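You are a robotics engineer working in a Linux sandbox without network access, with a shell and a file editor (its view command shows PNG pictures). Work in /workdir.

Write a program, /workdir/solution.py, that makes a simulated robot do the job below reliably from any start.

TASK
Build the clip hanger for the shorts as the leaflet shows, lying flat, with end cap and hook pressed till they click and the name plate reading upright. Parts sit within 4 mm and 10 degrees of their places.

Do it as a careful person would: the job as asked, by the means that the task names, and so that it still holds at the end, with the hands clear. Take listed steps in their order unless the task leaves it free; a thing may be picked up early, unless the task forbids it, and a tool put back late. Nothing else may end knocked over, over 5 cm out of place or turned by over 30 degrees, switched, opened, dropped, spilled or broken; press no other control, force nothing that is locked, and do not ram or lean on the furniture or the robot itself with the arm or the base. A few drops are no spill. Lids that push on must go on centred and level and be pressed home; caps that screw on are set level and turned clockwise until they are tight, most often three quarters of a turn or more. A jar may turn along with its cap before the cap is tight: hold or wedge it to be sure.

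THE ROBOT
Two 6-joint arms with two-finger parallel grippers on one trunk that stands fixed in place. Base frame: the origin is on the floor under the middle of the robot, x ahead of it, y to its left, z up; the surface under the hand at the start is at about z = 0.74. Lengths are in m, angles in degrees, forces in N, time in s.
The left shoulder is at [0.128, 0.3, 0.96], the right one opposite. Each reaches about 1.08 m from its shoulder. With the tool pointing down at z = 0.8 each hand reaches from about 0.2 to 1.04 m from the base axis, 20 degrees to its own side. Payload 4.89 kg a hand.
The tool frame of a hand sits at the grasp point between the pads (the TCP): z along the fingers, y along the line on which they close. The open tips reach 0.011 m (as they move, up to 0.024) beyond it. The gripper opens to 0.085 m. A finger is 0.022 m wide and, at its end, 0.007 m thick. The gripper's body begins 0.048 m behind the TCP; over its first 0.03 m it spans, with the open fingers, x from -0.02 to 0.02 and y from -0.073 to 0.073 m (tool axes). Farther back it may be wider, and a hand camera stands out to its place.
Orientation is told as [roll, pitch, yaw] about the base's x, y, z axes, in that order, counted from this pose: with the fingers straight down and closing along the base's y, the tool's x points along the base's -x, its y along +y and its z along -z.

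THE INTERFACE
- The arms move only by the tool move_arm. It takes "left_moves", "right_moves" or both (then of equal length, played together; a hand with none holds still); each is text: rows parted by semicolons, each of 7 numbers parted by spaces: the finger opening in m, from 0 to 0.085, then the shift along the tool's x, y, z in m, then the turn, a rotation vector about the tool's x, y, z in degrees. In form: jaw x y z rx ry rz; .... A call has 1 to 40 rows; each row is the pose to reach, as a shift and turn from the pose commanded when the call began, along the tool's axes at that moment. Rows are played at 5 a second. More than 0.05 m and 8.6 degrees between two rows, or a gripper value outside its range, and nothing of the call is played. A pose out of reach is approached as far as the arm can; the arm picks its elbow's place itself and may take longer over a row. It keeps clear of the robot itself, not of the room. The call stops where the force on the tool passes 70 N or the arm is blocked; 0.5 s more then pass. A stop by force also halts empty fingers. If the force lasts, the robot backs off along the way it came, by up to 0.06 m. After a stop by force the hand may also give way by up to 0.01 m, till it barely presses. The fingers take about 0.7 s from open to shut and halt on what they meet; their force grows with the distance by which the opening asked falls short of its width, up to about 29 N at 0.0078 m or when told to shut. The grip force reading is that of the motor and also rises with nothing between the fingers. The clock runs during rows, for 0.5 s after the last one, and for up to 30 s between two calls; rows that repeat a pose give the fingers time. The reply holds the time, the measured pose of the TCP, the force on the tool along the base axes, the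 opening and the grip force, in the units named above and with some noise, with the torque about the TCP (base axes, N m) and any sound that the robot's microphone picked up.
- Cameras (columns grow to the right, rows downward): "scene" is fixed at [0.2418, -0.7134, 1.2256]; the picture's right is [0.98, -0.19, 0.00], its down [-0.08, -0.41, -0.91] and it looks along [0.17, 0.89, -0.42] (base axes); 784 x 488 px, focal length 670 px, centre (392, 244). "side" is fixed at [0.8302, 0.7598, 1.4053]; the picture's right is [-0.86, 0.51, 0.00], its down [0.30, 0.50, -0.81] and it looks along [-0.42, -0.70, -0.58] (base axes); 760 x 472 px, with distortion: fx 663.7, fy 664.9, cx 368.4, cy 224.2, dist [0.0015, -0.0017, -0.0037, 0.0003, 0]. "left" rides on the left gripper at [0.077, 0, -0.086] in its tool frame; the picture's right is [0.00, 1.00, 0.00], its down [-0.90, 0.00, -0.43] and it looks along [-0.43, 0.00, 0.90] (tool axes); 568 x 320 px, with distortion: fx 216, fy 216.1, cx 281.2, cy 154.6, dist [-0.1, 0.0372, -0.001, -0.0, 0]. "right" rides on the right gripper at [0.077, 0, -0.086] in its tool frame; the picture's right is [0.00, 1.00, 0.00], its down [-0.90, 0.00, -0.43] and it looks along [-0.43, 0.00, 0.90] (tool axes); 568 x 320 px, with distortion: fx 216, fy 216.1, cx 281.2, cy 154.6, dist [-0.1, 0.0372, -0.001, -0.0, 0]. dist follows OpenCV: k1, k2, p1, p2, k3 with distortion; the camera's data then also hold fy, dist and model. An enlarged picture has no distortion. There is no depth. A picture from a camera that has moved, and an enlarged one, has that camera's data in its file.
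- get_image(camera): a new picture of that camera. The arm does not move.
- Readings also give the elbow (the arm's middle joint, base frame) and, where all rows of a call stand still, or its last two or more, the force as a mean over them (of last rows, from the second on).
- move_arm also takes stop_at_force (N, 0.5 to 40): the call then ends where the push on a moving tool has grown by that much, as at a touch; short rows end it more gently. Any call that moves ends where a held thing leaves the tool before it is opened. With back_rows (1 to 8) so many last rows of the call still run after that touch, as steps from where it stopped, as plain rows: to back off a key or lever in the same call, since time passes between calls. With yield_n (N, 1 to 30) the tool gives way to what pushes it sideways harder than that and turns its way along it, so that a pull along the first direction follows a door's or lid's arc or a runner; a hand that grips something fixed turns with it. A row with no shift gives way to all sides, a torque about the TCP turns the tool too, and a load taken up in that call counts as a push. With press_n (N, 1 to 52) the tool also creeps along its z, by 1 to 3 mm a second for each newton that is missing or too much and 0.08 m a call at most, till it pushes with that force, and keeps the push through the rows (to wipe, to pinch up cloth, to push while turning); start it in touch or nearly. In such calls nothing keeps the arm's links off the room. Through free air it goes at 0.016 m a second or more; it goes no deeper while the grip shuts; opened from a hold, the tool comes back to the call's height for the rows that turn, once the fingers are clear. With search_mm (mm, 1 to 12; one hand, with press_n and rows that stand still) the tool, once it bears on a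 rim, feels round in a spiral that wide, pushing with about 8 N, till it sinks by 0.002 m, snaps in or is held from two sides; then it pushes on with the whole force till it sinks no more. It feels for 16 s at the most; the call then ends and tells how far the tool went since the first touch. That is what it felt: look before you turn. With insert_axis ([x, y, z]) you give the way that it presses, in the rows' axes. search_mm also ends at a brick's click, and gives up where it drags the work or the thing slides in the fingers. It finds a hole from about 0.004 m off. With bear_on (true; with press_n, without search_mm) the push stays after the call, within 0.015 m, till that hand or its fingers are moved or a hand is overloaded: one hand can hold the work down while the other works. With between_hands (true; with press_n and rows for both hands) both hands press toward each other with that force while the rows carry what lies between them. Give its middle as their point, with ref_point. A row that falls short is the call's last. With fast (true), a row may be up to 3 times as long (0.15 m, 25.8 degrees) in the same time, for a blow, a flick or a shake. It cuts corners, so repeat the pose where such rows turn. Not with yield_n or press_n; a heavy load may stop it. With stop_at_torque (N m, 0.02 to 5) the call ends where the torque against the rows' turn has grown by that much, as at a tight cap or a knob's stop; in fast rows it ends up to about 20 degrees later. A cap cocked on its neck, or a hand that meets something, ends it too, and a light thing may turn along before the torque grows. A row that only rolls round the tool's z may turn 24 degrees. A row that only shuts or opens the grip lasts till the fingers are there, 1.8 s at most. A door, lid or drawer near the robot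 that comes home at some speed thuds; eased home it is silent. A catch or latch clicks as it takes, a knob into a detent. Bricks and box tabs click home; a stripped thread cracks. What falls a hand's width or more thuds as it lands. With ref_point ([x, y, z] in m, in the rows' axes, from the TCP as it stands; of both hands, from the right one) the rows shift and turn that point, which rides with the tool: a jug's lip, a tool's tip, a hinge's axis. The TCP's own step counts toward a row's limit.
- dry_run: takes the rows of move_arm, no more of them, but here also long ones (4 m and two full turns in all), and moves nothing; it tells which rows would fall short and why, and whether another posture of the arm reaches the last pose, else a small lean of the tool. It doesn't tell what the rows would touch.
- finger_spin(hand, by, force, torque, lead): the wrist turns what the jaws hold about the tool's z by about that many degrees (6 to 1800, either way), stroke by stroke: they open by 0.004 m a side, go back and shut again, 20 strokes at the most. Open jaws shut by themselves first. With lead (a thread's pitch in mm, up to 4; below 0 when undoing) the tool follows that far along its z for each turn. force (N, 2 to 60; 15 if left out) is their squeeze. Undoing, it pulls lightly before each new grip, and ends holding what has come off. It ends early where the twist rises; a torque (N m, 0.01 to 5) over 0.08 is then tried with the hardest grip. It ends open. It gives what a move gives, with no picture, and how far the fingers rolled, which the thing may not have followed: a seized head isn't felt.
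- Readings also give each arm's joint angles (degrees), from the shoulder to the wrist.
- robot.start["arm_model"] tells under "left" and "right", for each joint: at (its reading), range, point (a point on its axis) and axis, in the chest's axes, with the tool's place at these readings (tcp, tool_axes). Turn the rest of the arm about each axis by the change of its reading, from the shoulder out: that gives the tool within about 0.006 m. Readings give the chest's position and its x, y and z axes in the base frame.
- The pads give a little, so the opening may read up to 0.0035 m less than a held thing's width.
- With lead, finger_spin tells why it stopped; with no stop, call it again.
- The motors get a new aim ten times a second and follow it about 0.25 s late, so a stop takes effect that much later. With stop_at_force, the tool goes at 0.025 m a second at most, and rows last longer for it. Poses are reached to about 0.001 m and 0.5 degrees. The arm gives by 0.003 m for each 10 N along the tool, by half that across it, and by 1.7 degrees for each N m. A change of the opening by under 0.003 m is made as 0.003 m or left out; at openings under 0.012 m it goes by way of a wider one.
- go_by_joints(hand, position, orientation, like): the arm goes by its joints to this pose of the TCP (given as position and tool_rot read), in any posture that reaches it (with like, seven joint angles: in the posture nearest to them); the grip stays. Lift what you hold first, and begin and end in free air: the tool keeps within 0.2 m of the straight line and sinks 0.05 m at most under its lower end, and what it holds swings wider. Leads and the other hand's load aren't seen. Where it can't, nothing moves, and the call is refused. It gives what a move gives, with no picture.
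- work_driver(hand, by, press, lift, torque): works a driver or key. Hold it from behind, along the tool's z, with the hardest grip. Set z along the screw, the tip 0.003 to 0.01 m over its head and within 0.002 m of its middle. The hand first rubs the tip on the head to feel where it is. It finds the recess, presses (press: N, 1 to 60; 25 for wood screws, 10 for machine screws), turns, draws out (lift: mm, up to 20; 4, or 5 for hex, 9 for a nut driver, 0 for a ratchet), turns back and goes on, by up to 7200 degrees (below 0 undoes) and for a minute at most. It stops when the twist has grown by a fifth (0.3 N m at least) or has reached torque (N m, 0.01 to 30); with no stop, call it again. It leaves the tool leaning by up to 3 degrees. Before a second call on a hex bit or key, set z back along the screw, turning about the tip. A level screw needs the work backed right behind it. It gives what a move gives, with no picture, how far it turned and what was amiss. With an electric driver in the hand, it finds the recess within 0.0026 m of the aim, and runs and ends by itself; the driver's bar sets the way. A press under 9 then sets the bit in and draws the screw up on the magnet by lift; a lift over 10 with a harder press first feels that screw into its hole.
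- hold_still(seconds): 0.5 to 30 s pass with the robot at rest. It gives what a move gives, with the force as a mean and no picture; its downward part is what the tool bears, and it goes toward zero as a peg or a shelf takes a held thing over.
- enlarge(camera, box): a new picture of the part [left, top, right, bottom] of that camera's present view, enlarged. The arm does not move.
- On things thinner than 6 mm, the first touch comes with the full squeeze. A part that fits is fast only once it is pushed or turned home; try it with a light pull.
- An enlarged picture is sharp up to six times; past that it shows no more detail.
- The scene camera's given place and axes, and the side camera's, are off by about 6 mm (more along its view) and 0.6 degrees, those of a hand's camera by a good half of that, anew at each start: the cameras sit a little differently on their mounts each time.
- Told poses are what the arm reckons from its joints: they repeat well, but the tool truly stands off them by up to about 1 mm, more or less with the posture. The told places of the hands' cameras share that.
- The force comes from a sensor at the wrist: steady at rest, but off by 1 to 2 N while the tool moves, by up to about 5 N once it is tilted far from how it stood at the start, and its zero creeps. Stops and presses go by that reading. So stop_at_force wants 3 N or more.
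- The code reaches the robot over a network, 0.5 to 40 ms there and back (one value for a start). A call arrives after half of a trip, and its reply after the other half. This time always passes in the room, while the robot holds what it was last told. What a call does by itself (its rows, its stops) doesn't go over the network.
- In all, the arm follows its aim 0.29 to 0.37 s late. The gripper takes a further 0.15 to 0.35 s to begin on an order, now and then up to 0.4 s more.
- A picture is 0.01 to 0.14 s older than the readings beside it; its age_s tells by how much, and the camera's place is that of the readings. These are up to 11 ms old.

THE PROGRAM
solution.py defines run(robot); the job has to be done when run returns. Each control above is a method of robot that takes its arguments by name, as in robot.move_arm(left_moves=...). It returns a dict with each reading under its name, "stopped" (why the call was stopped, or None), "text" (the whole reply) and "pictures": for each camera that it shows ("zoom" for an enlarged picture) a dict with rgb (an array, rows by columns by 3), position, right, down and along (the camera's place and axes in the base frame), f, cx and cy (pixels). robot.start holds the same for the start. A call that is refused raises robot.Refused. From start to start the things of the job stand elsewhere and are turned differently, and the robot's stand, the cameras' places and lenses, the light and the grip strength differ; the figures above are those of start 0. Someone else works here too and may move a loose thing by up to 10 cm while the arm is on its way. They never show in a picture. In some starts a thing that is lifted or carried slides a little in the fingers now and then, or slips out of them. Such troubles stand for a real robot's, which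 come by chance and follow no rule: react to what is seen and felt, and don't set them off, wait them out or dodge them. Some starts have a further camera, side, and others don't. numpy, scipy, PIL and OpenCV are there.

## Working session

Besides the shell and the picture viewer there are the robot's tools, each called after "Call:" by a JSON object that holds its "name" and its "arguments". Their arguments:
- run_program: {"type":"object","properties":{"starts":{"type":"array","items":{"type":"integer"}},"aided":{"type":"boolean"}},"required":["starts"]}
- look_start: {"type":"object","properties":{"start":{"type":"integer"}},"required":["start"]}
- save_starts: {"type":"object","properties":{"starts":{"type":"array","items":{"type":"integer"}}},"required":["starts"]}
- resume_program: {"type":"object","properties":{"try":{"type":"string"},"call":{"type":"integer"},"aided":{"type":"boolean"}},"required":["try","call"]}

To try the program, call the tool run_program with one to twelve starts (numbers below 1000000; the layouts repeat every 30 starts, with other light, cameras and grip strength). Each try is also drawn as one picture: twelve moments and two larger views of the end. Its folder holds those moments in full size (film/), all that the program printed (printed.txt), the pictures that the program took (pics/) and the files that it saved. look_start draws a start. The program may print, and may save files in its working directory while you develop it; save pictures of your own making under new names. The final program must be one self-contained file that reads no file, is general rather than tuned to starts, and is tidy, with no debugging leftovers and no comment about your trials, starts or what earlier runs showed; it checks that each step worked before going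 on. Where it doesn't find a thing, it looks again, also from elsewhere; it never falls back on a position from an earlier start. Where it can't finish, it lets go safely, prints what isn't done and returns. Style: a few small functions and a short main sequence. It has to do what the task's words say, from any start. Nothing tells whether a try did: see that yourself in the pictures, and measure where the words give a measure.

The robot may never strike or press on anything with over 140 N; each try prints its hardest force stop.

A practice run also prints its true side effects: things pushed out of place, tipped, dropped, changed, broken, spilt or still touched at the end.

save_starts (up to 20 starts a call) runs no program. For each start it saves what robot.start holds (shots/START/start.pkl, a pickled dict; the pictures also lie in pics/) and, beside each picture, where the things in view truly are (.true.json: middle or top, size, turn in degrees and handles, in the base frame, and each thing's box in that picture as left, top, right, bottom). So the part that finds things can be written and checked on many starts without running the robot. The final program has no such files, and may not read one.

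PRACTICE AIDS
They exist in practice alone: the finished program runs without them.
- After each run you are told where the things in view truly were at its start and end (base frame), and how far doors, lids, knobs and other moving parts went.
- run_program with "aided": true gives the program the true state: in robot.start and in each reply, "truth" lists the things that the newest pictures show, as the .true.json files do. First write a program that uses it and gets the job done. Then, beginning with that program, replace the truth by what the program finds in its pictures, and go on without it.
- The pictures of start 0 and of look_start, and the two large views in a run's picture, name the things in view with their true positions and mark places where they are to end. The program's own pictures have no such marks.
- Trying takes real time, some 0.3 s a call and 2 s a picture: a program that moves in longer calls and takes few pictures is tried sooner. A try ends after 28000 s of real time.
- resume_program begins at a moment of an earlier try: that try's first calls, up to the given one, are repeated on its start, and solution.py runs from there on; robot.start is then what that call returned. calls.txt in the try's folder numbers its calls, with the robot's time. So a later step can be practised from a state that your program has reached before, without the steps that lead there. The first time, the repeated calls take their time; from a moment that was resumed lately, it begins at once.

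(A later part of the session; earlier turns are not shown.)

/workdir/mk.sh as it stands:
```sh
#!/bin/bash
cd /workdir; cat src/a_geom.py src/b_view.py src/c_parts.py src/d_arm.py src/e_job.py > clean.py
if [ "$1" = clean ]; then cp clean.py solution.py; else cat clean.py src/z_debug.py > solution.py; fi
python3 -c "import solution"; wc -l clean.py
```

Call:
{"name": "run_program", "arguments": {"starts": [121,123,126,128,131,133,139,142,147,149], "aided": true}}

```text
start 121: the program ran to its end; ended at 898 s after 506 calls; force stops 0; side effects: none; picture: runs/062_start121/film.png
truly, at the start (base frame, m): waistband clip middle [0.433, 0.311, 0.754], turned -167.0 degrees; waistband clip middle [0.389, -0.377, 0.752], turned -42.0 degrees; non-slip sleeve middle [0.367, 0.01, 0.754], turned 176.0 degrees; hanger rod middle [0.312, -0.039, 0.759], turned -180.0 degrees; size cube middle [0.46, -0.26, 0.754], turned -90.0 degrees; name plate middle [0.539, -0.333, 0.752], turned 133.0 degrees; rod end cap middle [0.372, 0.23, 0.753], turned 90.0 degrees; swivel hook middle [0.584, 0.22, 0.756], turned -90.0 degrees; clip hanger leaflet middle [0.815, 0.003, 0.873], turned -89.0 degrees; wooden hanger frame middle [0.49, -0.02, 0.754], turned -90.0 degrees; green project board middle [0.482, -0.02, 0.75], turned -90.0 degrees
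truly, at the end (base frame, m): waistband clip middle [0.452, 0.117, 0.754], turned -90.0 degrees; waistband clip middle [0.451, -0.127, 0.754], turned -90.0 degrees; non-slip sleeve middle [0.462, -0.005, 0.754], turned -8.0 degrees; hanger rod middle [0.462, -0.008, 0.753], turned -180.0 degrees; size cube middle [0.561, -0.006, 0.754], turned -90.0 degrees; name plate middle [0.524, -0.005, 0.763], turned -90.0 degrees; rod end cap middle [0.463, 0.158, 0.753], turned 0.0 degrees; swivel hook middle [0.594, -0.006, 0.754], turned -90.0 degrees
drop end cap -59 101
Looking again: harness drop
Looking again: the end cap lay in a corner of the hanger
Looking again: the left hand lost its load
Looking again: the left hand lost its load
Looking again: the left hand missed its grip
Looking again: the left hand missed its grip
The hanger is built.
real 1699 moves 333 pics 114

start 123: the program ran to its end; ended at 856 s after 505 calls; force stops 0; side effects: none; picture: runs/062_start123/film.png
truly, at the start (base frame, m): waistband clip middle [0.65, 0.167, 0.754], turned -15.0 degrees; waistband clip middle [0.513, -0.199, 0.754], turned -33.0 degrees; non-slip sleeve middle [0.367, 0.06, 0.754], turned -176.0 degrees; hanger rod middle [0.312, 0.01, 0.759], turned -180.0 degrees; size cube middle [0.46, -0.21, 0.754], turned -90.0 degrees; name plate middle [0.507, -0.305, 0.752], turned 16.0 degrees; rod end cap middle [0.372, 0.28, 0.753], turned 90.0 degrees; swivel hook middle [0.584, 0.27, 0.756], turned -90.0 degrees; clip hanger leaflet middle [0.825, 0.029, 0.873], turned -94.0 degrees; wooden hanger frame middle [0.49, 0.03, 0.754], turned -90.0 degrees; green project board middle [0.482, 0.03, 0.75], turned -90.0 degrees
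truly, at the end (base frame, m): waistband clip middle [0.469, 0.129, 0.754], turned -90.0 degrees; waistband clip middle [0.47, -0.119, 0.754], turned -90.0 degrees; non-slip sleeve middle [0.48, 0.003, 0.754], turned -8.0 degrees; hanger rod middle [0.48, 0.002, 0.753], turned -180.0 degrees; size cube middle [0.579, 0.005, 0.754], turned -90.0 degrees; name plate middle [0.543, 0.005, 0.763], turned -90.0 degrees; rod end cap middle [0.48, 0.168, 0.753], turned 0.0 degrees; swivel hook middle [0.612, 0.005, 0.754], turned -90.0 degrees
drop end cap -59 -101
Looking again: harness drop
Looking again: the end cap lay in a corner of the hanger
drop cube -58 -102
Looking again: harness drop
Looking again: the cube lay in a corner of the hanger
Looking again: the cube lay in a corner of the hanger
The hanger is built.
real 1539 moves 330 pics 112

start 126: the program ran to its end; ended at 890 s after 541 calls; force stops 0; side effects: none; picture: runs/062_start126/film.png
truly, at the start (base frame, m): waistband clip middle [0.558, 0.253, 0.754], turned 164.0 degrees; waistband clip middle [0.595, -0.259, 0.754], turned -26.0 degrees; non-slip sleeve middle [0.367, -0.04, 0.754], turned 172.0 degrees; hanger rod middle [0.312, -0.09, 0.759], turned -180.0 degrees; size cube middle [0.46, -0.31, 0.754], turned -90.0 degrees; name plate middle [0.665, -0.249, 0.752], turned 79.0 degrees; rod end cap middle [0.372, 0.18, 0.753], turned 90.0 degrees; swivel hook middle [0.584, 0.17, 0.756], turned -90.0 degrees; clip hanger leaflet middle [0.823, -0.101, 0.873], turned -94.0 degrees; wooden hanger frame middle [0.49, -0.07, 0.754], turned -90.0 degrees; green project board middle [0.482, -0.07, 0.75], turned -90.0 degrees
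truly, at the end (base frame, m): waistband clip middle [0.448, 0.02, 0.754], turned -90.0 degrees; waistband clip middle [0.449, -0.228, 0.754], turned -90.0 degrees; non-slip sleeve middle [0.458, -0.104, 0.754], turned -161.0 degrees; hanger rod middle [0.458, -0.108, 0.753], turned -180.0 degrees; size cube middle [0.557, -0.104, 0.754], turned -90.0 degrees; name plate middle [0.52, -0.104, 0.763], turned -90.0 degrees; rod end cap middle [0.457, 0.058, 0.753], turned 0.0 degrees; swivel hook middle [0.589, -0.104, 0.754], turned -90.0 degrees; blue denim shorts middle [0.517, 0.82, 0.745], its own corners (two of the hem, then the upper outer ends) [[0.755, 1.136, 0.753], [0.754, 0.504, 0.748], [0.276, 0.622, 0.747], [0.276, 1.015, 0.757]], the middle of its top edge [0.275, 0.82, 0.744], 100% lying open
drop end cap -22 -98
Looking again: harness drop
Looking again: the end cap lay in a corner of the hanger
drop name plate -58 87
Looking again: harness drop
Looking again: the name plate lay in a corner of the hanger
Looking again: the name plate lay in a corner of the hanger
Looking again: the name plate lay in a corner of the hanger
Looking again: the name plate lay in a corner of the hanger
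The hanger is built.
real 1609 moves 350 pics 125

start 128: the program ran to its end; ended at 738 s after 428 calls; force stops 0; side effects: none; picture: runs/062_start128/film.png
truly, at the start (base frame, m): waistband clip middle [0.321, 0.245, 0.754], turned 78.0 degrees; waistband clip middle [0.518, -0.263, 0.754], turned 106.0 degrees; non-slip sleeve middle [0.367, 0.06, 0.754], turned -179.0 degrees; hanger rod middle [0.312, 0.01, 0.759], turned -180.0 degrees; size cube middle [0.46, -0.21, 0.754], turned -90.0 degrees; name plate middle [0.643, -0.174, 0.752], turned 15.0 degrees; rod end cap middle [0.372, 0.28, 0.753], turned 90.0 degrees; swivel hook middle [0.584, 0.27, 0.756], turned -90.0 degrees; wooden hanger frame middle [0.49, 0.03, 0.754], turned -90.0 degrees; green project board middle [0.482, 0.03, 0.75], turned -90.0 degrees; clip hanger leaflet middle [0.813, 0.061, 0.873], turned -89.0 degrees
truly, at the end (base frame, m): waistband clip middle [0.47, 0.157, 0.754], turned -90.0 degrees; waistband clip middle [0.469, -0.091, 0.754], turned -90.0 degrees; non-slip sleeve middle [0.481, 0.035, 0.754], turned -169.0 degrees; hanger rod middle [0.48, 0.031, 0.753], turned -180.0 degrees; size cube middle [0.577, 0.032, 0.754], turned -1.0 degrees; name plate middle [0.54, 0.034, 0.763], turned -90.0 degrees; rod end cap middle [0.48, 0.197, 0.753], turned 0.0 degrees; swivel hook middle [0.61, 0.033, 0.754], turned -90.0 degrees
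drop cube -58 -102
Looking again: harness drop
Looking again: the cube lay in a corner of the hanger
drop name plate -58 87
Looking again: harness drop
Looking again: the name plate lay in a corner of the hanger
The hanger is built.
real 1348 moves 292 pics 94

start 131: the program ran to its end; ended at 667 s after 377 calls; force stops 0; side effects: none; picture: runs/062_start131/film.png
truly, at the start (base frame, m): waistband clip middle [0.382, 0.187, 0.754], turned 4.0 degrees; waistband clip middle [0.55, -0.209, 0.754], turned 134.0 degrees; non-slip sleeve middle [0.317, 0.01, 0.754], turned 179.0 degrees; hanger rod middle [0.262, -0.04, 0.759], turned -180.0 degrees; size cube middle [0.41, -0.26, 0.754], turned -90.0 degrees; name plate middle [0.36, -0.274, 0.752], turned 155.0 degrees; rod end cap middle [0.322, 0.23, 0.753], turned 90.0 degrees; swivel hook middle [0.534, 0.22, 0.756], turned -90.0 degrees; wooden hanger frame middle [0.44, -0.02, 0.754], turned -90.0 degrees; green project board middle [0.432, -0.02, 0.75], turned -90.0 degrees; clip hanger leaflet middle [0.762, 0.039, 0.873], turned -92.0 degrees
truly, at the end (base frame, m): waistband clip middle [0.4, 0.116, 0.754], turned -91.0 degrees; waistband clip middle [0.397, -0.131, 0.754], turned -91.0 degrees; non-slip sleeve middle [0.408, -0.006, 0.754], turned -8.0 degrees; hanger rod middle [0.409, -0.01, 0.753], turned 179.0 degrees; size cube middle [0.508, -0.009, 0.754], turned -91.0 degrees; name plate middle [0.471, -0.009, 0.763], turned -91.0 degrees; rod end cap middle [0.411, 0.156, 0.753], turned -1.0 degrees; swivel hook middle [0.541, -0.01, 0.754], turned -91.0 degrees
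Looking again: the name plate is not where it was
drop cube -58 102
Looking again: harness drop
Looking again: the cube lay in a corner of the hanger
The hanger is built.
real 1272 moves 257 pics 84

start 133: the program ran to its end; ended at 770 s after 429 calls; force stops 0; side effects: none; picture: runs/062_start133/film.png
truly, at the start (base frame, m): waistband clip middle [0.436, 0.291, 0.754], turned 58.0 degrees; waistband clip middle [0.644, -0.189, 0.754], turned -21.0 degrees; non-slip sleeve middle [0.367, 0.01, 0.754], turned 175.0 degrees; hanger rod middle [0.312, -0.04, 0.759], turned -180.0 degrees; size cube middle [0.46, -0.26, 0.754], turned -90.0 degrees; name plate middle [0.465, -0.301, 0.752], turned 46.0 degrees; rod end cap middle [0.372, 0.23, 0.753], turned 90.0 degrees; swivel hook middle [0.584, 0.22, 0.756], turned -90.0 degrees; wooden hanger frame middle [0.49, -0.02, 0.754], turned -90.0 degrees; green project board middle [0.482, -0.02, 0.75], turned -90.0 degrees; clip hanger leaflet middle [0.818, -0.034, 0.873], turned -85.0 degrees
truly, at the end (base frame, m): waistband clip middle [0.452, 0.114, 0.754], turned -90.0 degrees; waistband clip middle [0.452, -0.13, 0.754], turned -90.0 degrees; non-slip sleeve middle [0.462, -0.008, 0.754], turned -7.0 degrees; hanger rod middle [0.463, -0.011, 0.753], turned -180.0 degrees; size cube middle [0.561, -0.008, 0.754], turned -90.0 degrees; name plate middle [0.524, -0.008, 0.763], turned -90.0 degrees; rod end cap middle [0.463, 0.155, 0.753], turned 0.0 degrees; swivel hook middle [0.594, -0.009, 0.754], turned -90.0 degrees
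Looking again: the left hand lost its load
Looking again: the left hand missed its grip
drop end cap -59 101
Looking again: harness drop
Looking again: the end cap lay in a corner of the hanger
The hanger is built.
real 1375 moves 294 pics 91

start 139: the program ran to its end; ended at 925 s after 540 calls; force stops 0; side effects: none; picture: runs/062_start139/film.png
truly, at the start (base frame, m): waistband clip middle [0.664, 0.126, 0.754], turned 175.0 degrees; waistband clip middle [0.59, -0.294, 0.754], turned -68.0 degrees; non-slip sleeve middle [0.367, 0.01, 0.754], turned -176.0 degrees; hanger rod middle [0.312, -0.04, 0.759], turned -180.0 degrees; size cube middle [0.46, -0.26, 0.754], turned -90.0 degrees; name plate middle [0.428, -0.317, 0.752], turned -47.0 degrees; rod end cap middle [0.372, 0.23, 0.753], turned 90.0 degrees; swivel hook middle [0.584, 0.22, 0.756], turned -90.0 degrees; wooden hanger frame middle [0.49, -0.02, 0.754], turned -90.0 degrees; green project board middle [0.482, -0.02, 0.75], turned -90.0 degrees; clip hanger leaflet middle [0.819, 0.023, 0.873], turned -93.0 degrees
truly, at the end (base frame, m): waistband clip middle [0.444, 0.069, 0.754], turned -89.0 degrees; waistband clip middle [0.447, -0.178, 0.754], turned -89.0 degrees; non-slip sleeve middle [0.455, -0.054, 0.754], turned -148.0 degrees; hanger rod middle [0.455, -0.057, 0.753], turned -179.0 degrees; size cube middle [0.553, -0.053, 0.754], turned -89.0 degrees; name plate middle [0.516, -0.053, 0.763], turned -89.0 degrees; rod end cap middle [0.453, 0.109, 0.753], turned 1.0 degrees; swivel hook middle [0.586, -0.052, 0.754], turned -89.0 degrees
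drop end cap -22 -98
Looking again: harness drop
Looking again: the end cap lay in a corner of the hanger
Looking again: the end cap lay in a corner of the hanger
drop name plate -58 87
Looking again: harness drop
Looking again: the name plate lay in a corner of the hanger
Looking again: the name plate lay in a corner of the hanger
Looking again: the name plate lay in a corner of the hanger
The hanger is built.
real 1667 moves 350 pics 124

start 142: the program ran to its end; ended at 832 s after 480 calls; force stops 0; side effects: none; picture: runs/062_start142/film.png
truly, at the start (base frame, m): waistband clip middle [0.564, 0.397, 0.754], turned -143.0 degrees; waistband clip middle [0.377, -0.11, 0.754], turned 80.0 degrees; non-slip sleeve middle [0.367, 0.11, 0.754], turned 176.0 degrees; hanger rod middle [0.312, 0.06, 0.759], turned -180.0 degrees; size cube middle [0.46, -0.16, 0.754], turned -90.0 degrees; name plate middle [0.602, -0.229, 0.752], turned 67.0 degrees; rod end cap middle [0.372, 0.33, 0.753], turned 90.0 degrees; swivel hook middle [0.584, 0.32, 0.756], turned -90.0 degrees; wooden hanger frame middle [0.49, 0.08, 0.754], turned -90.0 degrees; green project board middle [0.482, 0.08, 0.75], turned -90.0 degrees; clip hanger leaflet middle [0.816, 0.055, 0.873], turned -86.0 degrees
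truly, at the end (base frame, m): waistband clip middle [0.434, 0.161, 0.754], turned -89.0 degrees; waistband clip middle [0.437, -0.084, 0.754], turned -89.0 degrees; non-slip sleeve middle [0.445, 0.038, 0.754], turned -8.0 degrees; hanger rod middle [0.446, 0.036, 0.753], turned -179.0 degrees; size cube middle [0.545, 0.04, 0.754], turned -89.0 degrees; name plate middle [0.507, 0.039, 0.763], turned -89.0 degrees; rod end cap middle [0.444, 0.202, 0.753], turned 1.0 degrees; swivel hook middle [0.577, 0.04, 0.754], turned -89.0 degrees
drop end cap -22 -98
Looking again: harness drop
Looking again: the end cap lay in a corner of the hanger
drop name plate -22 -70
Looking again: harness drop
Looking again: the right hand missed its grip
Looking again: the right hand missed its grip
The hanger is built.
real 1528 moves 316 pics 105

start 147: the program ran to its end; ended at 719 s after 427 calls; force stops 0; side effects: none; picture: runs/062_start147/film.png
truly, at the start (base frame, m): waistband clip middle [0.458, 0.236, 0.754], turned -98.0 degrees; waistband clip middle [0.366, -0.35, 0.748], turned 59.0 degrees; non-slip sleeve middle [0.367, 0.06, 0.754], turned 172.0 degrees; hanger rod middle [0.312, 0.01, 0.759], turned -180.0 degrees; size cube middle [0.46, -0.21, 0.754], turned -90.0 degrees; name plate middle [0.622, -0.143, 0.752], turned 36.0 degrees; rod end cap middle [0.372, 0.28, 0.753], turned 90.0 degrees; swivel hook middle [0.584, 0.27, 0.756], turned -90.0 degrees; wooden hanger frame middle [0.49, 0.03, 0.754], turned -90.0 degrees; green project board middle [0.482, 0.03, 0.75], turned -90.0 degrees; clip hanger leaflet middle [0.824, -0.012, 0.873], turned -87.0 degrees
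truly, at the end (base frame, m): waistband clip middle [0.459, 0.166, 0.754], turned -90.0 degrees; waistband clip middle [0.457, -0.082, 0.754], turned -90.0 degrees; non-slip sleeve middle [0.469, 0.043, 0.754], turned -171.0 degrees; hanger rod middle [0.469, 0.039, 0.753], turned 180.0 degrees; size cube middle [0.566, 0.04, 0.754], turned -91.0 degrees; name plate middle [0.529, 0.041, 0.763], turned -91.0 degrees; rod end cap middle [0.47, 0.205, 0.753], turned 179.0 degrees; swivel hook middle [0.599, 0.04, 0.754], turned -90.0 degrees
drop cube -58 -102
Looking again: harness drop
drop name plate -58 87
Looking again: harness drop
Looking again: the name plate lay in a corner of the hanger
The hanger is built.
real 1362 moves 290 pics 92

start 149: the program ran to its end; ended at 861 s after 487 calls; force stops 0; side effects: none; picture: runs/062_start149/film.png
truly, at the start (base frame, m): waistband clip middle [0.627, 0.126, 0.754], turned -168.0 degrees; waistband clip middle [0.622, -0.368, 0.753], turned -150.0 degrees; non-slip sleeve middle [0.417, 0.01, 0.754], turned -178.0 degrees; hanger rod middle [0.362, -0.04, 0.759], turned -180.0 degrees; size cube middle [0.51, -0.26, 0.754], turned -90.0 degrees; name plate middle [0.394, -0.17, 0.752], turned -93.0 degrees; rod end cap middle [0.422, 0.23, 0.753], turned 90.0 degrees; swivel hook middle [0.634, 0.22, 0.756], turned -90.0 degrees; clip hanger leaflet middle [0.868, -0.005, 0.873], turned -93.0 degrees; wooden hanger frame middle [0.54, -0.02, 0.754], turned -90.0 degrees; green project board middle [0.532, -0.02, 0.75], turned -90.0 degrees
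truly, at the end (base frame, m): waistband clip middle [0.494, 0.148, 0.754], turned -91.0 degrees; waistband clip middle [0.49, -0.1, 0.754], turned -91.0 degrees; non-slip sleeve middle [0.502, 0.025, 0.754], turned -6.0 degrees; hanger rod middle [0.503, 0.021, 0.753], turned 179.0 degrees; size cube middle [0.602, 0.022, 0.754], turned -90.0 degrees; name plate middle [0.564, 0.023, 0.763], turned -91.0 degrees; rod end cap middle [0.505, 0.187, 0.753], turned 0.0 degrees; swivel hook middle [0.634, 0.021, 0.754], turned -91.0 degrees
drop end cap -61 146
Looking again: harness drop
Looking again: the end cap lay in a corner of the hanger
drop cube -21 100
Looking again: harness drop
Looking again: the cube lay in a corner of the hanger
Looking again: the cube lay in a corner of the hanger
The hanger is built.
real 1636 moves 320 pics 112
```

```bash
cd /workdir; for s in 126 139 123 149; do echo "=== $s"; grep -B1 -A5 "^free_corner" runs/062_start$s/debug.txt | grep -v -E "^--|survey" | cut -c1-215 ; done; grep -h "AUDIT" runs/062_*/debug.txt | grep -v -E "look|stand_by" | cut -c1-220 | head
```

```text
=== 126
  find end cap (right) pic 49 sc 0.72 ag 0.33 TIPPED [ 472.1 -168.3  752.7   94.     0.    -0. ] 0.45 | true [ 472. -168.  753.] yaw 4.0 tilt 90 z [743. 763.] | seat err 
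free_corner end cap t=350/347
      t357 right [450.3 -70.1 749.1  90.    0.   -0. ] err [ 0.29 -1.   -0.07 -0.13  0.1   0.3 ] F [-0.3 -0.2  0.3] T [ 0.07 -0.06  0.03] w 25.6  
      t358 right [450.3 -70.1 749.1  90.    0.   -0. ] err [ 0.25 -0.11 -0.17 -0.13  0.2  -0.2 ] F [-0.1  0.3  0.2] T [0.   0.   0.08] w 15.2  
      t361 right [ 446.6 -111.9  749.    90.     0.1   -0.1] err [-0.25 -0.24  0.28  0.01  0.04 -0.14] F [ 0.2  0.4 -0.7] T [-0.03 -0.01  0.01] w 15.2  
Looking again: the end cap lay in a corner of the hanger
  find name plate (right) pic 82 sc 0.80 ag 0.78 [428.1 -26.3 751.9 -91.1   0.   -0. ] 1.00 | true [428. -27. 752.] yaw -91.0 tilt 0 z [746. 758.] | seat err 
free_corner name plate t=649/624
      t656 right [ 446.5 -113.3  748.9   90.4    0.    -0. ] err [-0.01 -0.16  0.16 -0.3  -0.1  -0.1 ] F [ 0.1  0.6 -0.2] T [-0.06  0.03  0.03] w 26.0  
      t657 right [ 446.5 -113.3  748.9   90.4    0.    -0. ] err [ 0.09 -0.06  0.16 -0.2  -0.1  -0.1 ] F [-0.8  0.   3.5] T [ 0.6  -0.04  0.06] w 15.2  
      t658 right [464.9 -97.8 749.   90.3  -0.   -0. ] err [-15.2   18.13   0.13  -0.14   0.03  -0.07] F [ 1.3  0.6 -1.1] T [0.07 0.07 0.04] w 15.2  stopped in row 2 (right hand): the force on the tool changed by as
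Looking again: the name plate lay in a corner of the hanger
  find name plate (right) pic 92 sc 0.81 ag 0.78 [427.9 -26.2 751.9 -91.1   0.    0. ] 1.00 | true [428. -27. 752.] yaw -91.0 tilt 0 z [746. 758.] | seat err 
free_corner name plate t=698/677
      t705 right [ 447.8 -112.6  748.9   90.2    0.    -0. ] err [-0.12  0.11 -0.14 -0.03 -0.3  -0.2 ] F [ 0.1 -0.2 -0.3] T [0.04 0.02 0.02] w 26.4  
      t706 right [ 447.8 -112.6  748.9   90.2    0.    -0. ] err [ 0.02  0.05  0.06 -0.03  0.1  -0.1 ] F [-1.1  1.5  1.8] T [-0.38 -0.16  0.03] w 15.2  
      t707 right [462.6 -97.7 749.   90.2   0.   -0. ] err [-12.57  12.93  -0.36  -0.02   0.27  -0.07] F [ 1.1  1.2 -0.6] T [-0.11  0.13  0.01] w 15.2  stopped in row 3 (right hand): the force on the tool changed by
Looking again: the name plate lay in a corner of the hanger
  find name plate (right) pic 102 sc 0.81 ag 0.78 [427.9 -26.5 751.9 -91.2   0.    0. ] 1.00 | true [428. -27. 752.] yaw -91.0 tilt 0 z [746. 758.] | seat err 
free_corner name plate t=748/726
      t754 right [ 449.6 -110.6  748.9   90.3    0.    -0. ] err [ 0.01 -0.39 -0.24  0.02 -0.   -0.1 ] F [0.4 0.4 0.1] T [-0.05  0.06  0.03] w 26.0  
      t756 right [ 449.6 -110.6  748.9   90.3    0.    -0. ] err [-0.08 -0.08  0.06  0.02 -0.   -0.1 ] F [-0.6 -0.2 -0.3] T [ 0.03 -0.1   0.01] w 15.2  
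      t758 right [462.3 -97.9 749.   90.3   0.   -0. ] err [-10.38  10.46  -0.05   0.12   0.1    0.03] F [ 1.2  0.6 -0.3] T [-0.09 -0.04  0.12] w 15.2  stopped in row 3 (right hand): the force on the tool changed by
Looking again: the name plate lay in a corner of the hanger
  find name plate (right) pic 112 sc 0.81 ag 0.78 [428.  -26.3 751.9 -91.    0.    0. ] 1.00 | true [428. -27. 752.] yaw -91.0 tilt 0 z [746. 758.] | seat err 
free_corner name plate t=797/776
      t804 right [ 452.6 -107.6  748.9   90.4    0.    -0. ] err [ 0.06 -0.32 -0.04 -0.01  0.2   0.1 ] F [-0.6  0.1 -0.2] T [ 0.   -0.09  0.02] w 26.0  
      t805 right [ 452.6 -107.6  748.9   90.4    0.    -0. ] err [ 0.17 -0.4   0.16 -0.01 -0.3  -0.1 ] F [ 0.8 -0.7 -0.1] T [0.11 0.09 0.03] w 15.2  
      t806 right [464.3 -98.  749.   90.4  -0.1  -0. ] err [-5.26  6.33 -0.08 -0.   -0.01  0.13] F [ 0.2  0.4 -0.3] T [-0.01 -0.01  0.03] w 15.2  stopped in row 4 (right hand): the force on the tool changed by as mu
Looking again: the name plate lay in a corner of the hanger
=== 139
  find end cap (right) pic 50 sc 0.78 ag 0.39 [ 465.5 -118.8  753.9   86.2   -0.     0. ] 0.61 | true [ 466. -119.  754.] yaw 8.0 tilt 94 z [744. 763.] | seat err 
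free_corner end cap t=377/374
      t383 right [449.4 -19.8 747.9  90.   -0.   -0. ] err [-0.23 -0.43 -0.44  0.01  0.2  -0.1 ] F [ 1.1 -0.7  1.5] T [0.1  0.15 0.02] w 26.0  
      t385 right [449.4 -19.8 747.9  90.   -0.   -0. ] err [-0.09 -0.33 -0.24  0.11  0.1  -0.1 ] F [0.2 1.2 3.4] T [-0.39 -0.02  0.04] w 15.5  
      t388 right [442.2 -61.1 747.9  90.    0.   -0. ] err [-0.4   0.47 -0.57  0.08  0.07 -0.07] F [0.7 0.2 0.8] T [0.13 0.07 0.  ] w 15.2  
Looking again: the end cap lay in a corner of the hanger
  find end cap (right) pic 60 sc 0.60 ag 0.36 [ 465.9 -118.7  753.9   88.9    0.    -0. ] 0.84 | true [ 465. -119.  753.] yaw 89.0 tilt 90 z [746. 759.] | seat err 
free_corner end cap t=443/440
      t450 right [440.8 -57.  747.9  90.4   0.   -0. ] err [-0.17 -0.08 -0.24 -0.05 -0.2   0.2 ] F [0.2 0.1 1.3] T [-0.01  0.03  0.02] w 26.5  
      t451 right [440.8 -57.  747.9  90.4   0.   -0. ] err [-0.18 -0.12  0.06 -0.05  0.3   0.1 ] F [0.7 0.4 1.2] T [ 0.06  0.07 -0.01] w 15.2  
      t452 right [440.3 -63.1 748.   90.3   0.1   0. ] err [-0.    0.09 -0.16 -0.04  0.11  0.07] F [-0.4  1.1  1.8] T [-0.2   0.04 -0.02] w 15.2  
Looking again: the end cap lay in a corner of the hanger
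  find name plate (right) pic 93 sc 0.79 ag 0.80 [420.9  22.8 753.1 -87.4  -0.    0. ] 0.83 | true [420.  22. 752.] yaw -88.0 tilt 0 z [746. 758.] | seat err 
free_corner name plate t=748/724
      t755 right [439.1 -64.3 750.1  90.6  -0.   -0. ] err [-0.23 -0.14 -0.12  0.03  0.2   0.1 ] F [ 0.2 -0.2  1.7] T [0.03 0.02 0.01] w 26.5  
      t757 right [439.1 -64.3 750.1  90.6  -0.   -0. ] err [-0.   -0.21  0.08  0.03 -0.1  -0.3 ] F [-0.6  1.   3.1] T [-0.35 -0.09  0.02] w 15.5  
      t758 right [457.6 -48.8 750.1  90.6  -0.   -0.1] err [-10.82  13.63  -0.12   0.02   0.23  -0.01] F [1.7 0.9 1.1] T [0.02 0.15 0.02] w 15.2  stopped in row 4 (right hand): the force on the tool changed by as mu
Looking again: the name plate lay in a corner of the hanger
  find name plate (right) pic 103 sc 0.79 ag 0.81 [420.8  22.2 753.1 -88.    0.   -0. ] 1.00 | true [420.  22. 752.] yaw -88.0 tilt 0 z [746. 758.] | seat err 
free_corner name plate t=801/777
      t808 right [445.4 -59.6 750.1  90.6  -0.   -0. ] err [-0.02 -0.3   0.18 -0.02  0.2  -0.1 ] F [0.9 0.2 1.6] T [-0.01  0.11  0.  ] w 26.5  
      t810 right [445.4 -59.6 750.1  90.6  -0.   -0. ] err [-0.05 -0.22  0.28 -0.02 -0.2   0.1 ] F [ 0.7 -1.3  1.4] T [0.14 0.09 0.03] w 15.5  
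      t811 right [456.1 -49.  750.2  90.6  -0.1   0. ] err [-8.89  8.81  0.2   0.08 -0.04 -0.03] F [0.8 1.  1.2] T [-0.07  0.07  0.04] w 15.5  stopped in row 3 (right hand): the force on the tool changed by as muc
Looking again: the name plate lay in a corner of the hanger
  find name plate (right) pic 113 sc 0.79 ag 0.82 [421.   22.5 753.1 -88.    0.   -0. ] 1.00 | true [420.  22. 752.] yaw -88.0 tilt 0 z [746. 758.] | seat err 
free_corner name plate t=852/830
      t858 right [448.8 -57.7 750.1  90.7   0.   -0. ] err [ 0.24 -0.34  0.28 -0.23 -0.   -0.1 ] F [0.7 0.1 1.5] T [-0.02  0.1   0.02] w 25.5  
      t860 right [448.8 -57.7 750.1  90.7   0.   -0. ] err [ 0.39 -0.24  0.28 -0.23 -0.1  -0.1 ] F [0.6 0.1 1.4] T [0.03 0.07 0.  ] w 15.5  
      t861 right [457.4 -49.1 750.2  90.7  -0.   -0. ] err [-2.32  2.03  0.2   0.04  0.23  0.13] F [0.7 0.1 1.2] T [0.08 0.11 0.01] w 15.5  stopped in row 4 (right hand): the force on the tool changed by as muc
Looking again: the name plate lay in a corner of the hanger
=== 123
  find end cap (right) pic 49 sc 0.66 ag 0.37 TIPPED [430.8 -61.1 754.1  45.8   0.    0. ] 0.40 | true [431. -61. 755.] yaw 86.0 tilt 180 z [746. 765.] | seat err 
free_corner end cap t=347/343
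      t353 right [450.7  30.  749.2  90.1   0.   -0. ] err [-0.5   0.27 -0.09  0.11 -0.   -0.2 ] F [-0.2  0.   0.6] T [ 0.   -0.02  0.  ] w 26.3  
      t355 right [450.7  30.  749.2  90.1   0.   -0. ] err [-0.46  0.38  0.01  0.11 -0.1   0.3 ] F [0.4 0.1 0.3] T [ 0.14  0.01 -0.05] w 15.1  
      t357 right [467.7  17.8 749.2  90.1  -0.    0.1] err [-0.03 -0.23  0.11  0.17 -0.17  0.21] F [-0.7  0.4  0.5] T [ 0.05 -0.06  0.  ] w 15.1  
Looking again: the end cap lay in a corner of the hanger
  find cube (right) pic 76 sc 0.97 ag 1.00 [450.4 -81.9 755.3  87.7   0.    0. ] 1.00 | true [449. -83. 755.] yaw -93.0 tilt 90 z [746. 764.] | seat err 
free_corner cube t=593/556
      t598 right [467.5  20.1 750.3 -89.7  -0.    0. ] err [-0.44  0.1   0.39 -0.15  0.1  -0.  ] F [0.  0.1 1.2] T [-0.01 -0.01 -0.02] w 26.0  
   AUDIT t599 right [467.5  20.1 750.3 -89.7  -0.    0. ] err [-0.6  0.2  0.4 -0.   0.2 -0. ] F [-0.7  0.4  5.8] T [-0.83 -0.04 -0.06] {'jaw': 0, 'rest': 3} take/grasp | 't: 599.4\nleft_position: [0.4205, 0.5005, 1.
      t599 right [467.5  20.1 750.3 -89.7  -0.    0. ] err [-0.58  0.2   0.39 -0.05  0.2  -0.  ] F [-0.7  0.4  5.8] T [-0.83 -0.04 -0.06] w 15.1  
      t601 right [484.5   3.3 750.4 -89.7   0.1   0. ] err [-7.4  -6.73  0.67 -0.03  0.34 -0.1 ] F [-0.3  0.5  2.6] T [-0.29 -0.01 -0.07] w 15.1  stopped in row 5 (right hand): the force on the tool changed by as mu
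Looking again: the cube lay in a corner of the hanger
  find cube (right) pic 88 sc 0.96 ag 1.00 [450.5 -83.6 755.3  88.8  -0.   -0. ] 1.00 | true [449. -84. 754.] yaw -91.0 tilt 90 z [746. 762.] | seat err 
free_corner cube t=655/619
      t659 right [478.7   9.6 750.3 -89.5   0.    0. ] err [ 0.63 -0.01  0.09  0.18 -0.3   0.1 ] F [-0.1 -0.1  0.9] T [ 0.02 -0.01  0.  ] w 25.5  
      t661 right [478.7   9.6 750.3 -89.5   0.    0. ] err [-0.11 -0.55  0.39  0.18 -0.2  -0.  ] F [ 0.1 -1.4  1.3] T [-0.16 -0.07  0.03] w 15.1  
      t662 right [483.    1.8 750.4 -89.4  -0.1   0. ] err [ 0.01  0.07  0.07  0.02  0.16 -0.1 ] F [-0.8  1.3  4.3] T [-0.63 -0.06 -0.01] w 15.1  
Looking again: the cube lay in a corner of the hanger
=== 149
  find end cap (left) pic 51 sc 0.94 ag 0.68 [474.1 127.3 752.7  94.4   0.    0. ] 0.73 | true [474. 127. 753.] yaw 105.0 tilt 90 z [746. 759.] | seat err 
free_corner end cap t=366/375
      t382 left [500.1 -19.2 748.9  90.    0.   -0. ] err [-0.35 -0.08 -0.25  0.03 -0.1  -0.1 ] F [ 0.  -0.5  0.4] T [ 0.06 -0.01  0.01] w 25.9  
      t384 left [500.1 -19.2 748.9  90.    0.   -0. ] err [-0.45  0.07 -0.15  0.03 -0.1   0.  ] F [-0.1 -0.8  0.3] T [-0.04  0.02 -0.03] w 15.0  
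      t386 left [510.5 -37.5 748.9  90.   -0.   -0. ] err [-0.15  0.2  -0.1   0.02 -0.27 -0.1 ] F [0.  0.  0.2] T [ 0.2   0.03 -0.02] w 15.0  
Looking again: the end cap lay in a corner of the hanger
  find cube (left) pic 74 sc 0.98 ag 1.00 [531.4  61.9 753.9 162.5  -0.    0. ] 1.00 | true [531.  61. 754.] yaw -108.0 tilt 90 z [746. 762.] | seat err 
free_corner cube t=549/569
      t573 left [509.8 -35.1 748.9  90.    0.   -0. ] err [ 0.26 -0.41  0.45  0.03 -0.2   0.  ] F [ 0.1 -0.5  0.5] T [ 0.07  0.01 -0.01] w 25.5  
      t575 left [509.8 -35.1 748.9  90.    0.   -0. ] err [ 0.12 -0.31  0.45  0.03 -0.1   0.  ] F [ 0.5 -1.5  1.4] T [-0.25  0.02 -0.03] w 15.0  
      t578 left [506.    9.8 749.1  90.   -0.   -0. ] err [-0.77  0.26  0.62  0.02  0.23  0.  ] F [ 0.3 -3.1  1.2] T [-0.05 -0.02  0.04] w 15.0  
Looking again: the cube lay in a corner of the hanger
  find cube (left) pic 86 sc 0.98 ag 1.00 [531.7  61.7 753.9 162.6   0.   -0. ] 1.00 | true [531.  61. 754.] yaw -108.0 tilt 90 z [746. 762.] | seat err 
free_corner cube t=624/642
      t647 left [505.7   6.6 748.9  89.5   0.   -0. ] err [-0.14 -0.26 -0.45  0.13 -0.1   0.2 ] F [-0.2 -0.6  0.2] T [ 0.08 -0.03 -0.01] w 26.2  
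      t649 left [505.7   6.6 748.9  89.5   0.   -0. ] err [-0.27 -0.33 -0.35  0.03  0.2  -0.2 ] F [-0.2 -1.4  0.9] T [-0.1   0.07 -0.1 ] w 15.0  
      t650 left [504.2  24.4 748.8  89.5   0.1  -0.1] err [-0.96  0.3  -0.24  0.02  0.24 -0.14] F [ 0.1 -1.4 -0.3] T [ 0.14 -0.03 -0.06] w 15.0  
Looking again: the cube lay in a corner of the hanger
  find cube (left) pic 98 sc 0.99 ag 1.00 [531.4  61.5 753.9 162.6   0.    0. ] 1.00 | true [531.  61. 754.] yaw -108.0 tilt 90 z [746. 762.] | seat err 
free_corner cube t=693/711
      t718 left [530.5  58.7 748.9 -17.4  -0.   -0. ] err [ 0.21 -0.25 -0.05  0.14  0.    0.2 ] F [ 0.  -0.6  0. ] T [ 0.07  0.   -0.01] w 25.9  
      t720 left [530.5  58.7 748.9 -17.4  -0.   -0. ] err [ 0.21 -0.25  0.05  0.14  0.    0.2 ] F [-0.1 -0.6  0.3] T [ 0.07  0.01 -0.01] w 16.1  
      t727 left [452.3  85.1 748.5   0.    0.    0. ] err [ 0.47  0.3   0.8  -0.3   0.1  -0.1 ] F [ 0.1 -0.7 -0.3] T [ 0.1  -0.01 -0.01] w 16.1  stopped in row 15 (left hand): the force on the tool changed by as muc
  find cube (left) pic 100 sc 0.97 ag 1.00 [454.   85.6 753.9  90.3  -0.   -0. ] 1.00 | true [454.  85. 754.] yaw -90.0 tilt 90 z [746. 762.] | seat err 
      t742 left [458.5  85.6 748.9   0.3  -0.    0. ] err [ 0.22  0.12 -0.35  0.17  0.1   0.3 ] F [-0.1 -0.8  0.2] T [ 0.11 -0.02  0.  ] w 25.9  
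   AUDIT t466 left [429.   84.6 752.4  75.8  -0.1   0.1] err [-0.   0.   3.6 -0.1  0.1 -0. ] F [-4.4  1.7  8.8] T [-0.08 -0.18 -0.02] {'jaw': 0, 'rest': 3} take/grasp | 't: 465.9\nleft_position: [0.429, 0.0845, 0.78]\nle
   AUDIT t521 left [428.7  84.7 751.8  75.6   0.2   0.1] err [-0.  -0.4  3.1  0.   0.  -0.1] F [-3.   0.8  7.5] T [ 0.03 -0.13 -0.02] {'jaw': 0, 'rest': 3} take/grasp | 't: 520.9\nleft_position: [0.4292, 0.0847, 0.7789]\
   AUDIT t577 left [430.   83.9 753.8  75.2   0.    0. ] err [ 0.3 -0.1  3.3  0.   0.1 -0.1] F [-1.8  1.2  8.2] T [-0.06  0.03 -0.01] {'jaw': 0, 'rest': 3} take/grasp | 't: 577.3\nleft_position: [0.4301, 0.0842, 0.7811]\
   AUDIT t636 left [ 430.4   83.9  754.9 -105.    -0.1    0. ] err [ 0.2 -0.1  4.1 -0.  -0.1 -0. ] F [-3.2  0.9 11.5] T [ 0.01 -0.01  0.01] {'jaw': 0, 'rest': 3} take/grasp | 't: 636.1\nleft_position: [0.4303, 0.0838, 0.
   AUDIT t599 right [467.5  20.1 750.3 -89.7  -0.    0. ] err [-0.6  0.2  0.4 -0.   0.2 -0. ] F [-0.7  0.4  5.8] T [-0.83 -0.04 -0.06] {'jaw': 0, 'rest': 3} take/grasp | 't: 599.4\nleft_position: [0.4205, 0.5005, 1.0239]
   AUDIT t487 left [412.5  -5.9 749.3  89.7   0.1  -0.1] err [-0.4  0.6  0.1 -0.1  0.4 -0. ] F [-2.3 -1.9  4.9] T [ 0.17  0.04 -0.05] {'step': 5, 'stop_at_force': 10} g/free_corner | 't: 487.1\nleft_position: [0.4118, -0
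   AUDIT t689 right [476.  -30.1 757.7 -12.5   0.    0. ] err [-0.1  0.3  3.8 -0.1 -0.4  0. ] F [-1.2  0.5  9.8] T [ 0.02 -0.04  0.  ] {'jaw': 0, 'rest': 3} take/grasp | 't: 688.6\nleft_position: [0.4202, 0.5, 1.0246]\nl
   AUDIT t744 right [475.6 -31.  757.8 168.    0.    0. ] err [ 0.3 -0.   3.9 -0.1  0.3  0. ] F [-3.5 -1.1 10.8] T [-0.08 -0.1  -0.04] {'jaw': 0, 'rest': 3} take/grasp | 't: 744.0\nleft_position: [0.4198, 0.5002, 1.0244]
```

View /workdir/runs/062_start128/film.png

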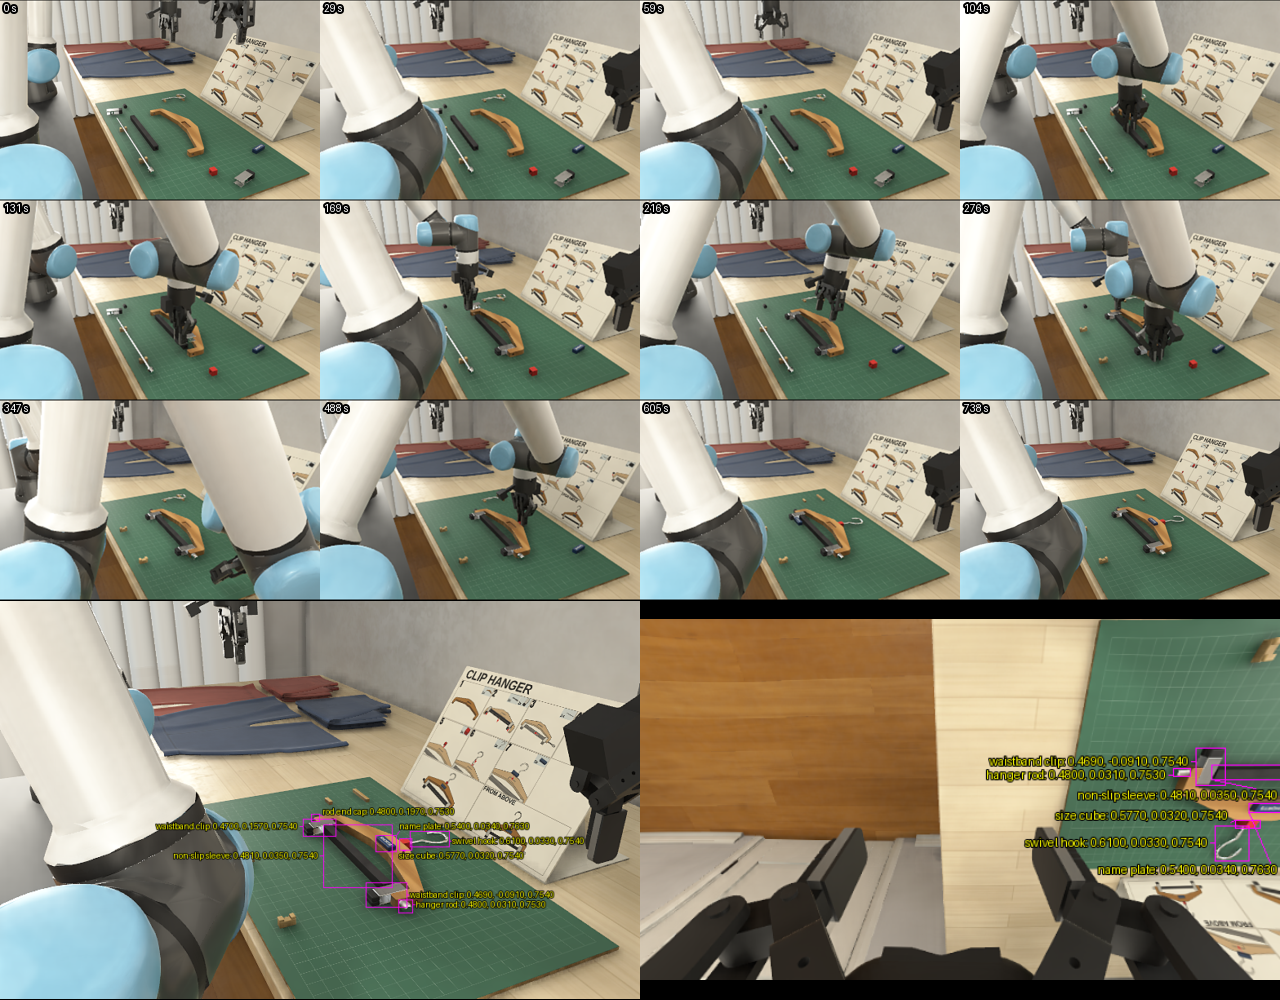

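```bash
cd /workdir; ./mk.sh clean; mkdir -p old/v63; cp src/*.py old/v63/; cp solution.py old/final_v63.py; diff old/final_v59.py solution.py; awk 'length>120' solution.py | wc -l; grep -n -E "truth|open\(|pickle|debug" solution.py
```

```text
1051 clean.py
798a799,815
> def free_corner(bench, arm, part):
>     """Slides the threaded hanger a little way by its sleeve, if that makes room for the fingers round a part."""
>     built = [other.footprint() for other in bench.others(part) if other.seated]
>     shifts = np.multiply.outer(np.arange(0, 46, 3), [pose(yaw=yaw)[:3, 0] for yaw in range(0, 360, 5)])
>     gaps = room(built, at(part.place, rim(part.outline)[0]) - shifts[:, :, None]).clip(max=18)
>     clear = np.minimum.accumulate(gaps.min(axis=2)) >= -3
>     near = np.linalg.norm((bench.frame.place - bench.first)[:3, 3] + shifts, axis=2) < 45
>     gains = (gaps.mean(axis=2) - gaps[0].mean()) * clear * near
>     sleeve = bench.named("sleeve")
>     grip, _ = best_grip(bench, arm, sleeve, any_grips(sleeve), sleeve.place)
>     if gains.max() > 1 and grip is not None:
>         take(arm, sleeve, grip)
>         arm.move(pose(*shifts.reshape(-1, 3)[gains.argmax()]) @ arm.pose, step=5, stop_at_force=10)
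>         arm.release()
>         raise Trouble(f"the {part.name} lay in a corner of the hanger")
> 
> 
805a823,824
>         if bench.named("rod").seated and best_grip(bench, arm, part, upright, part.place)[1] < 0:
>             free_corner(bench, arm, part)
0
```

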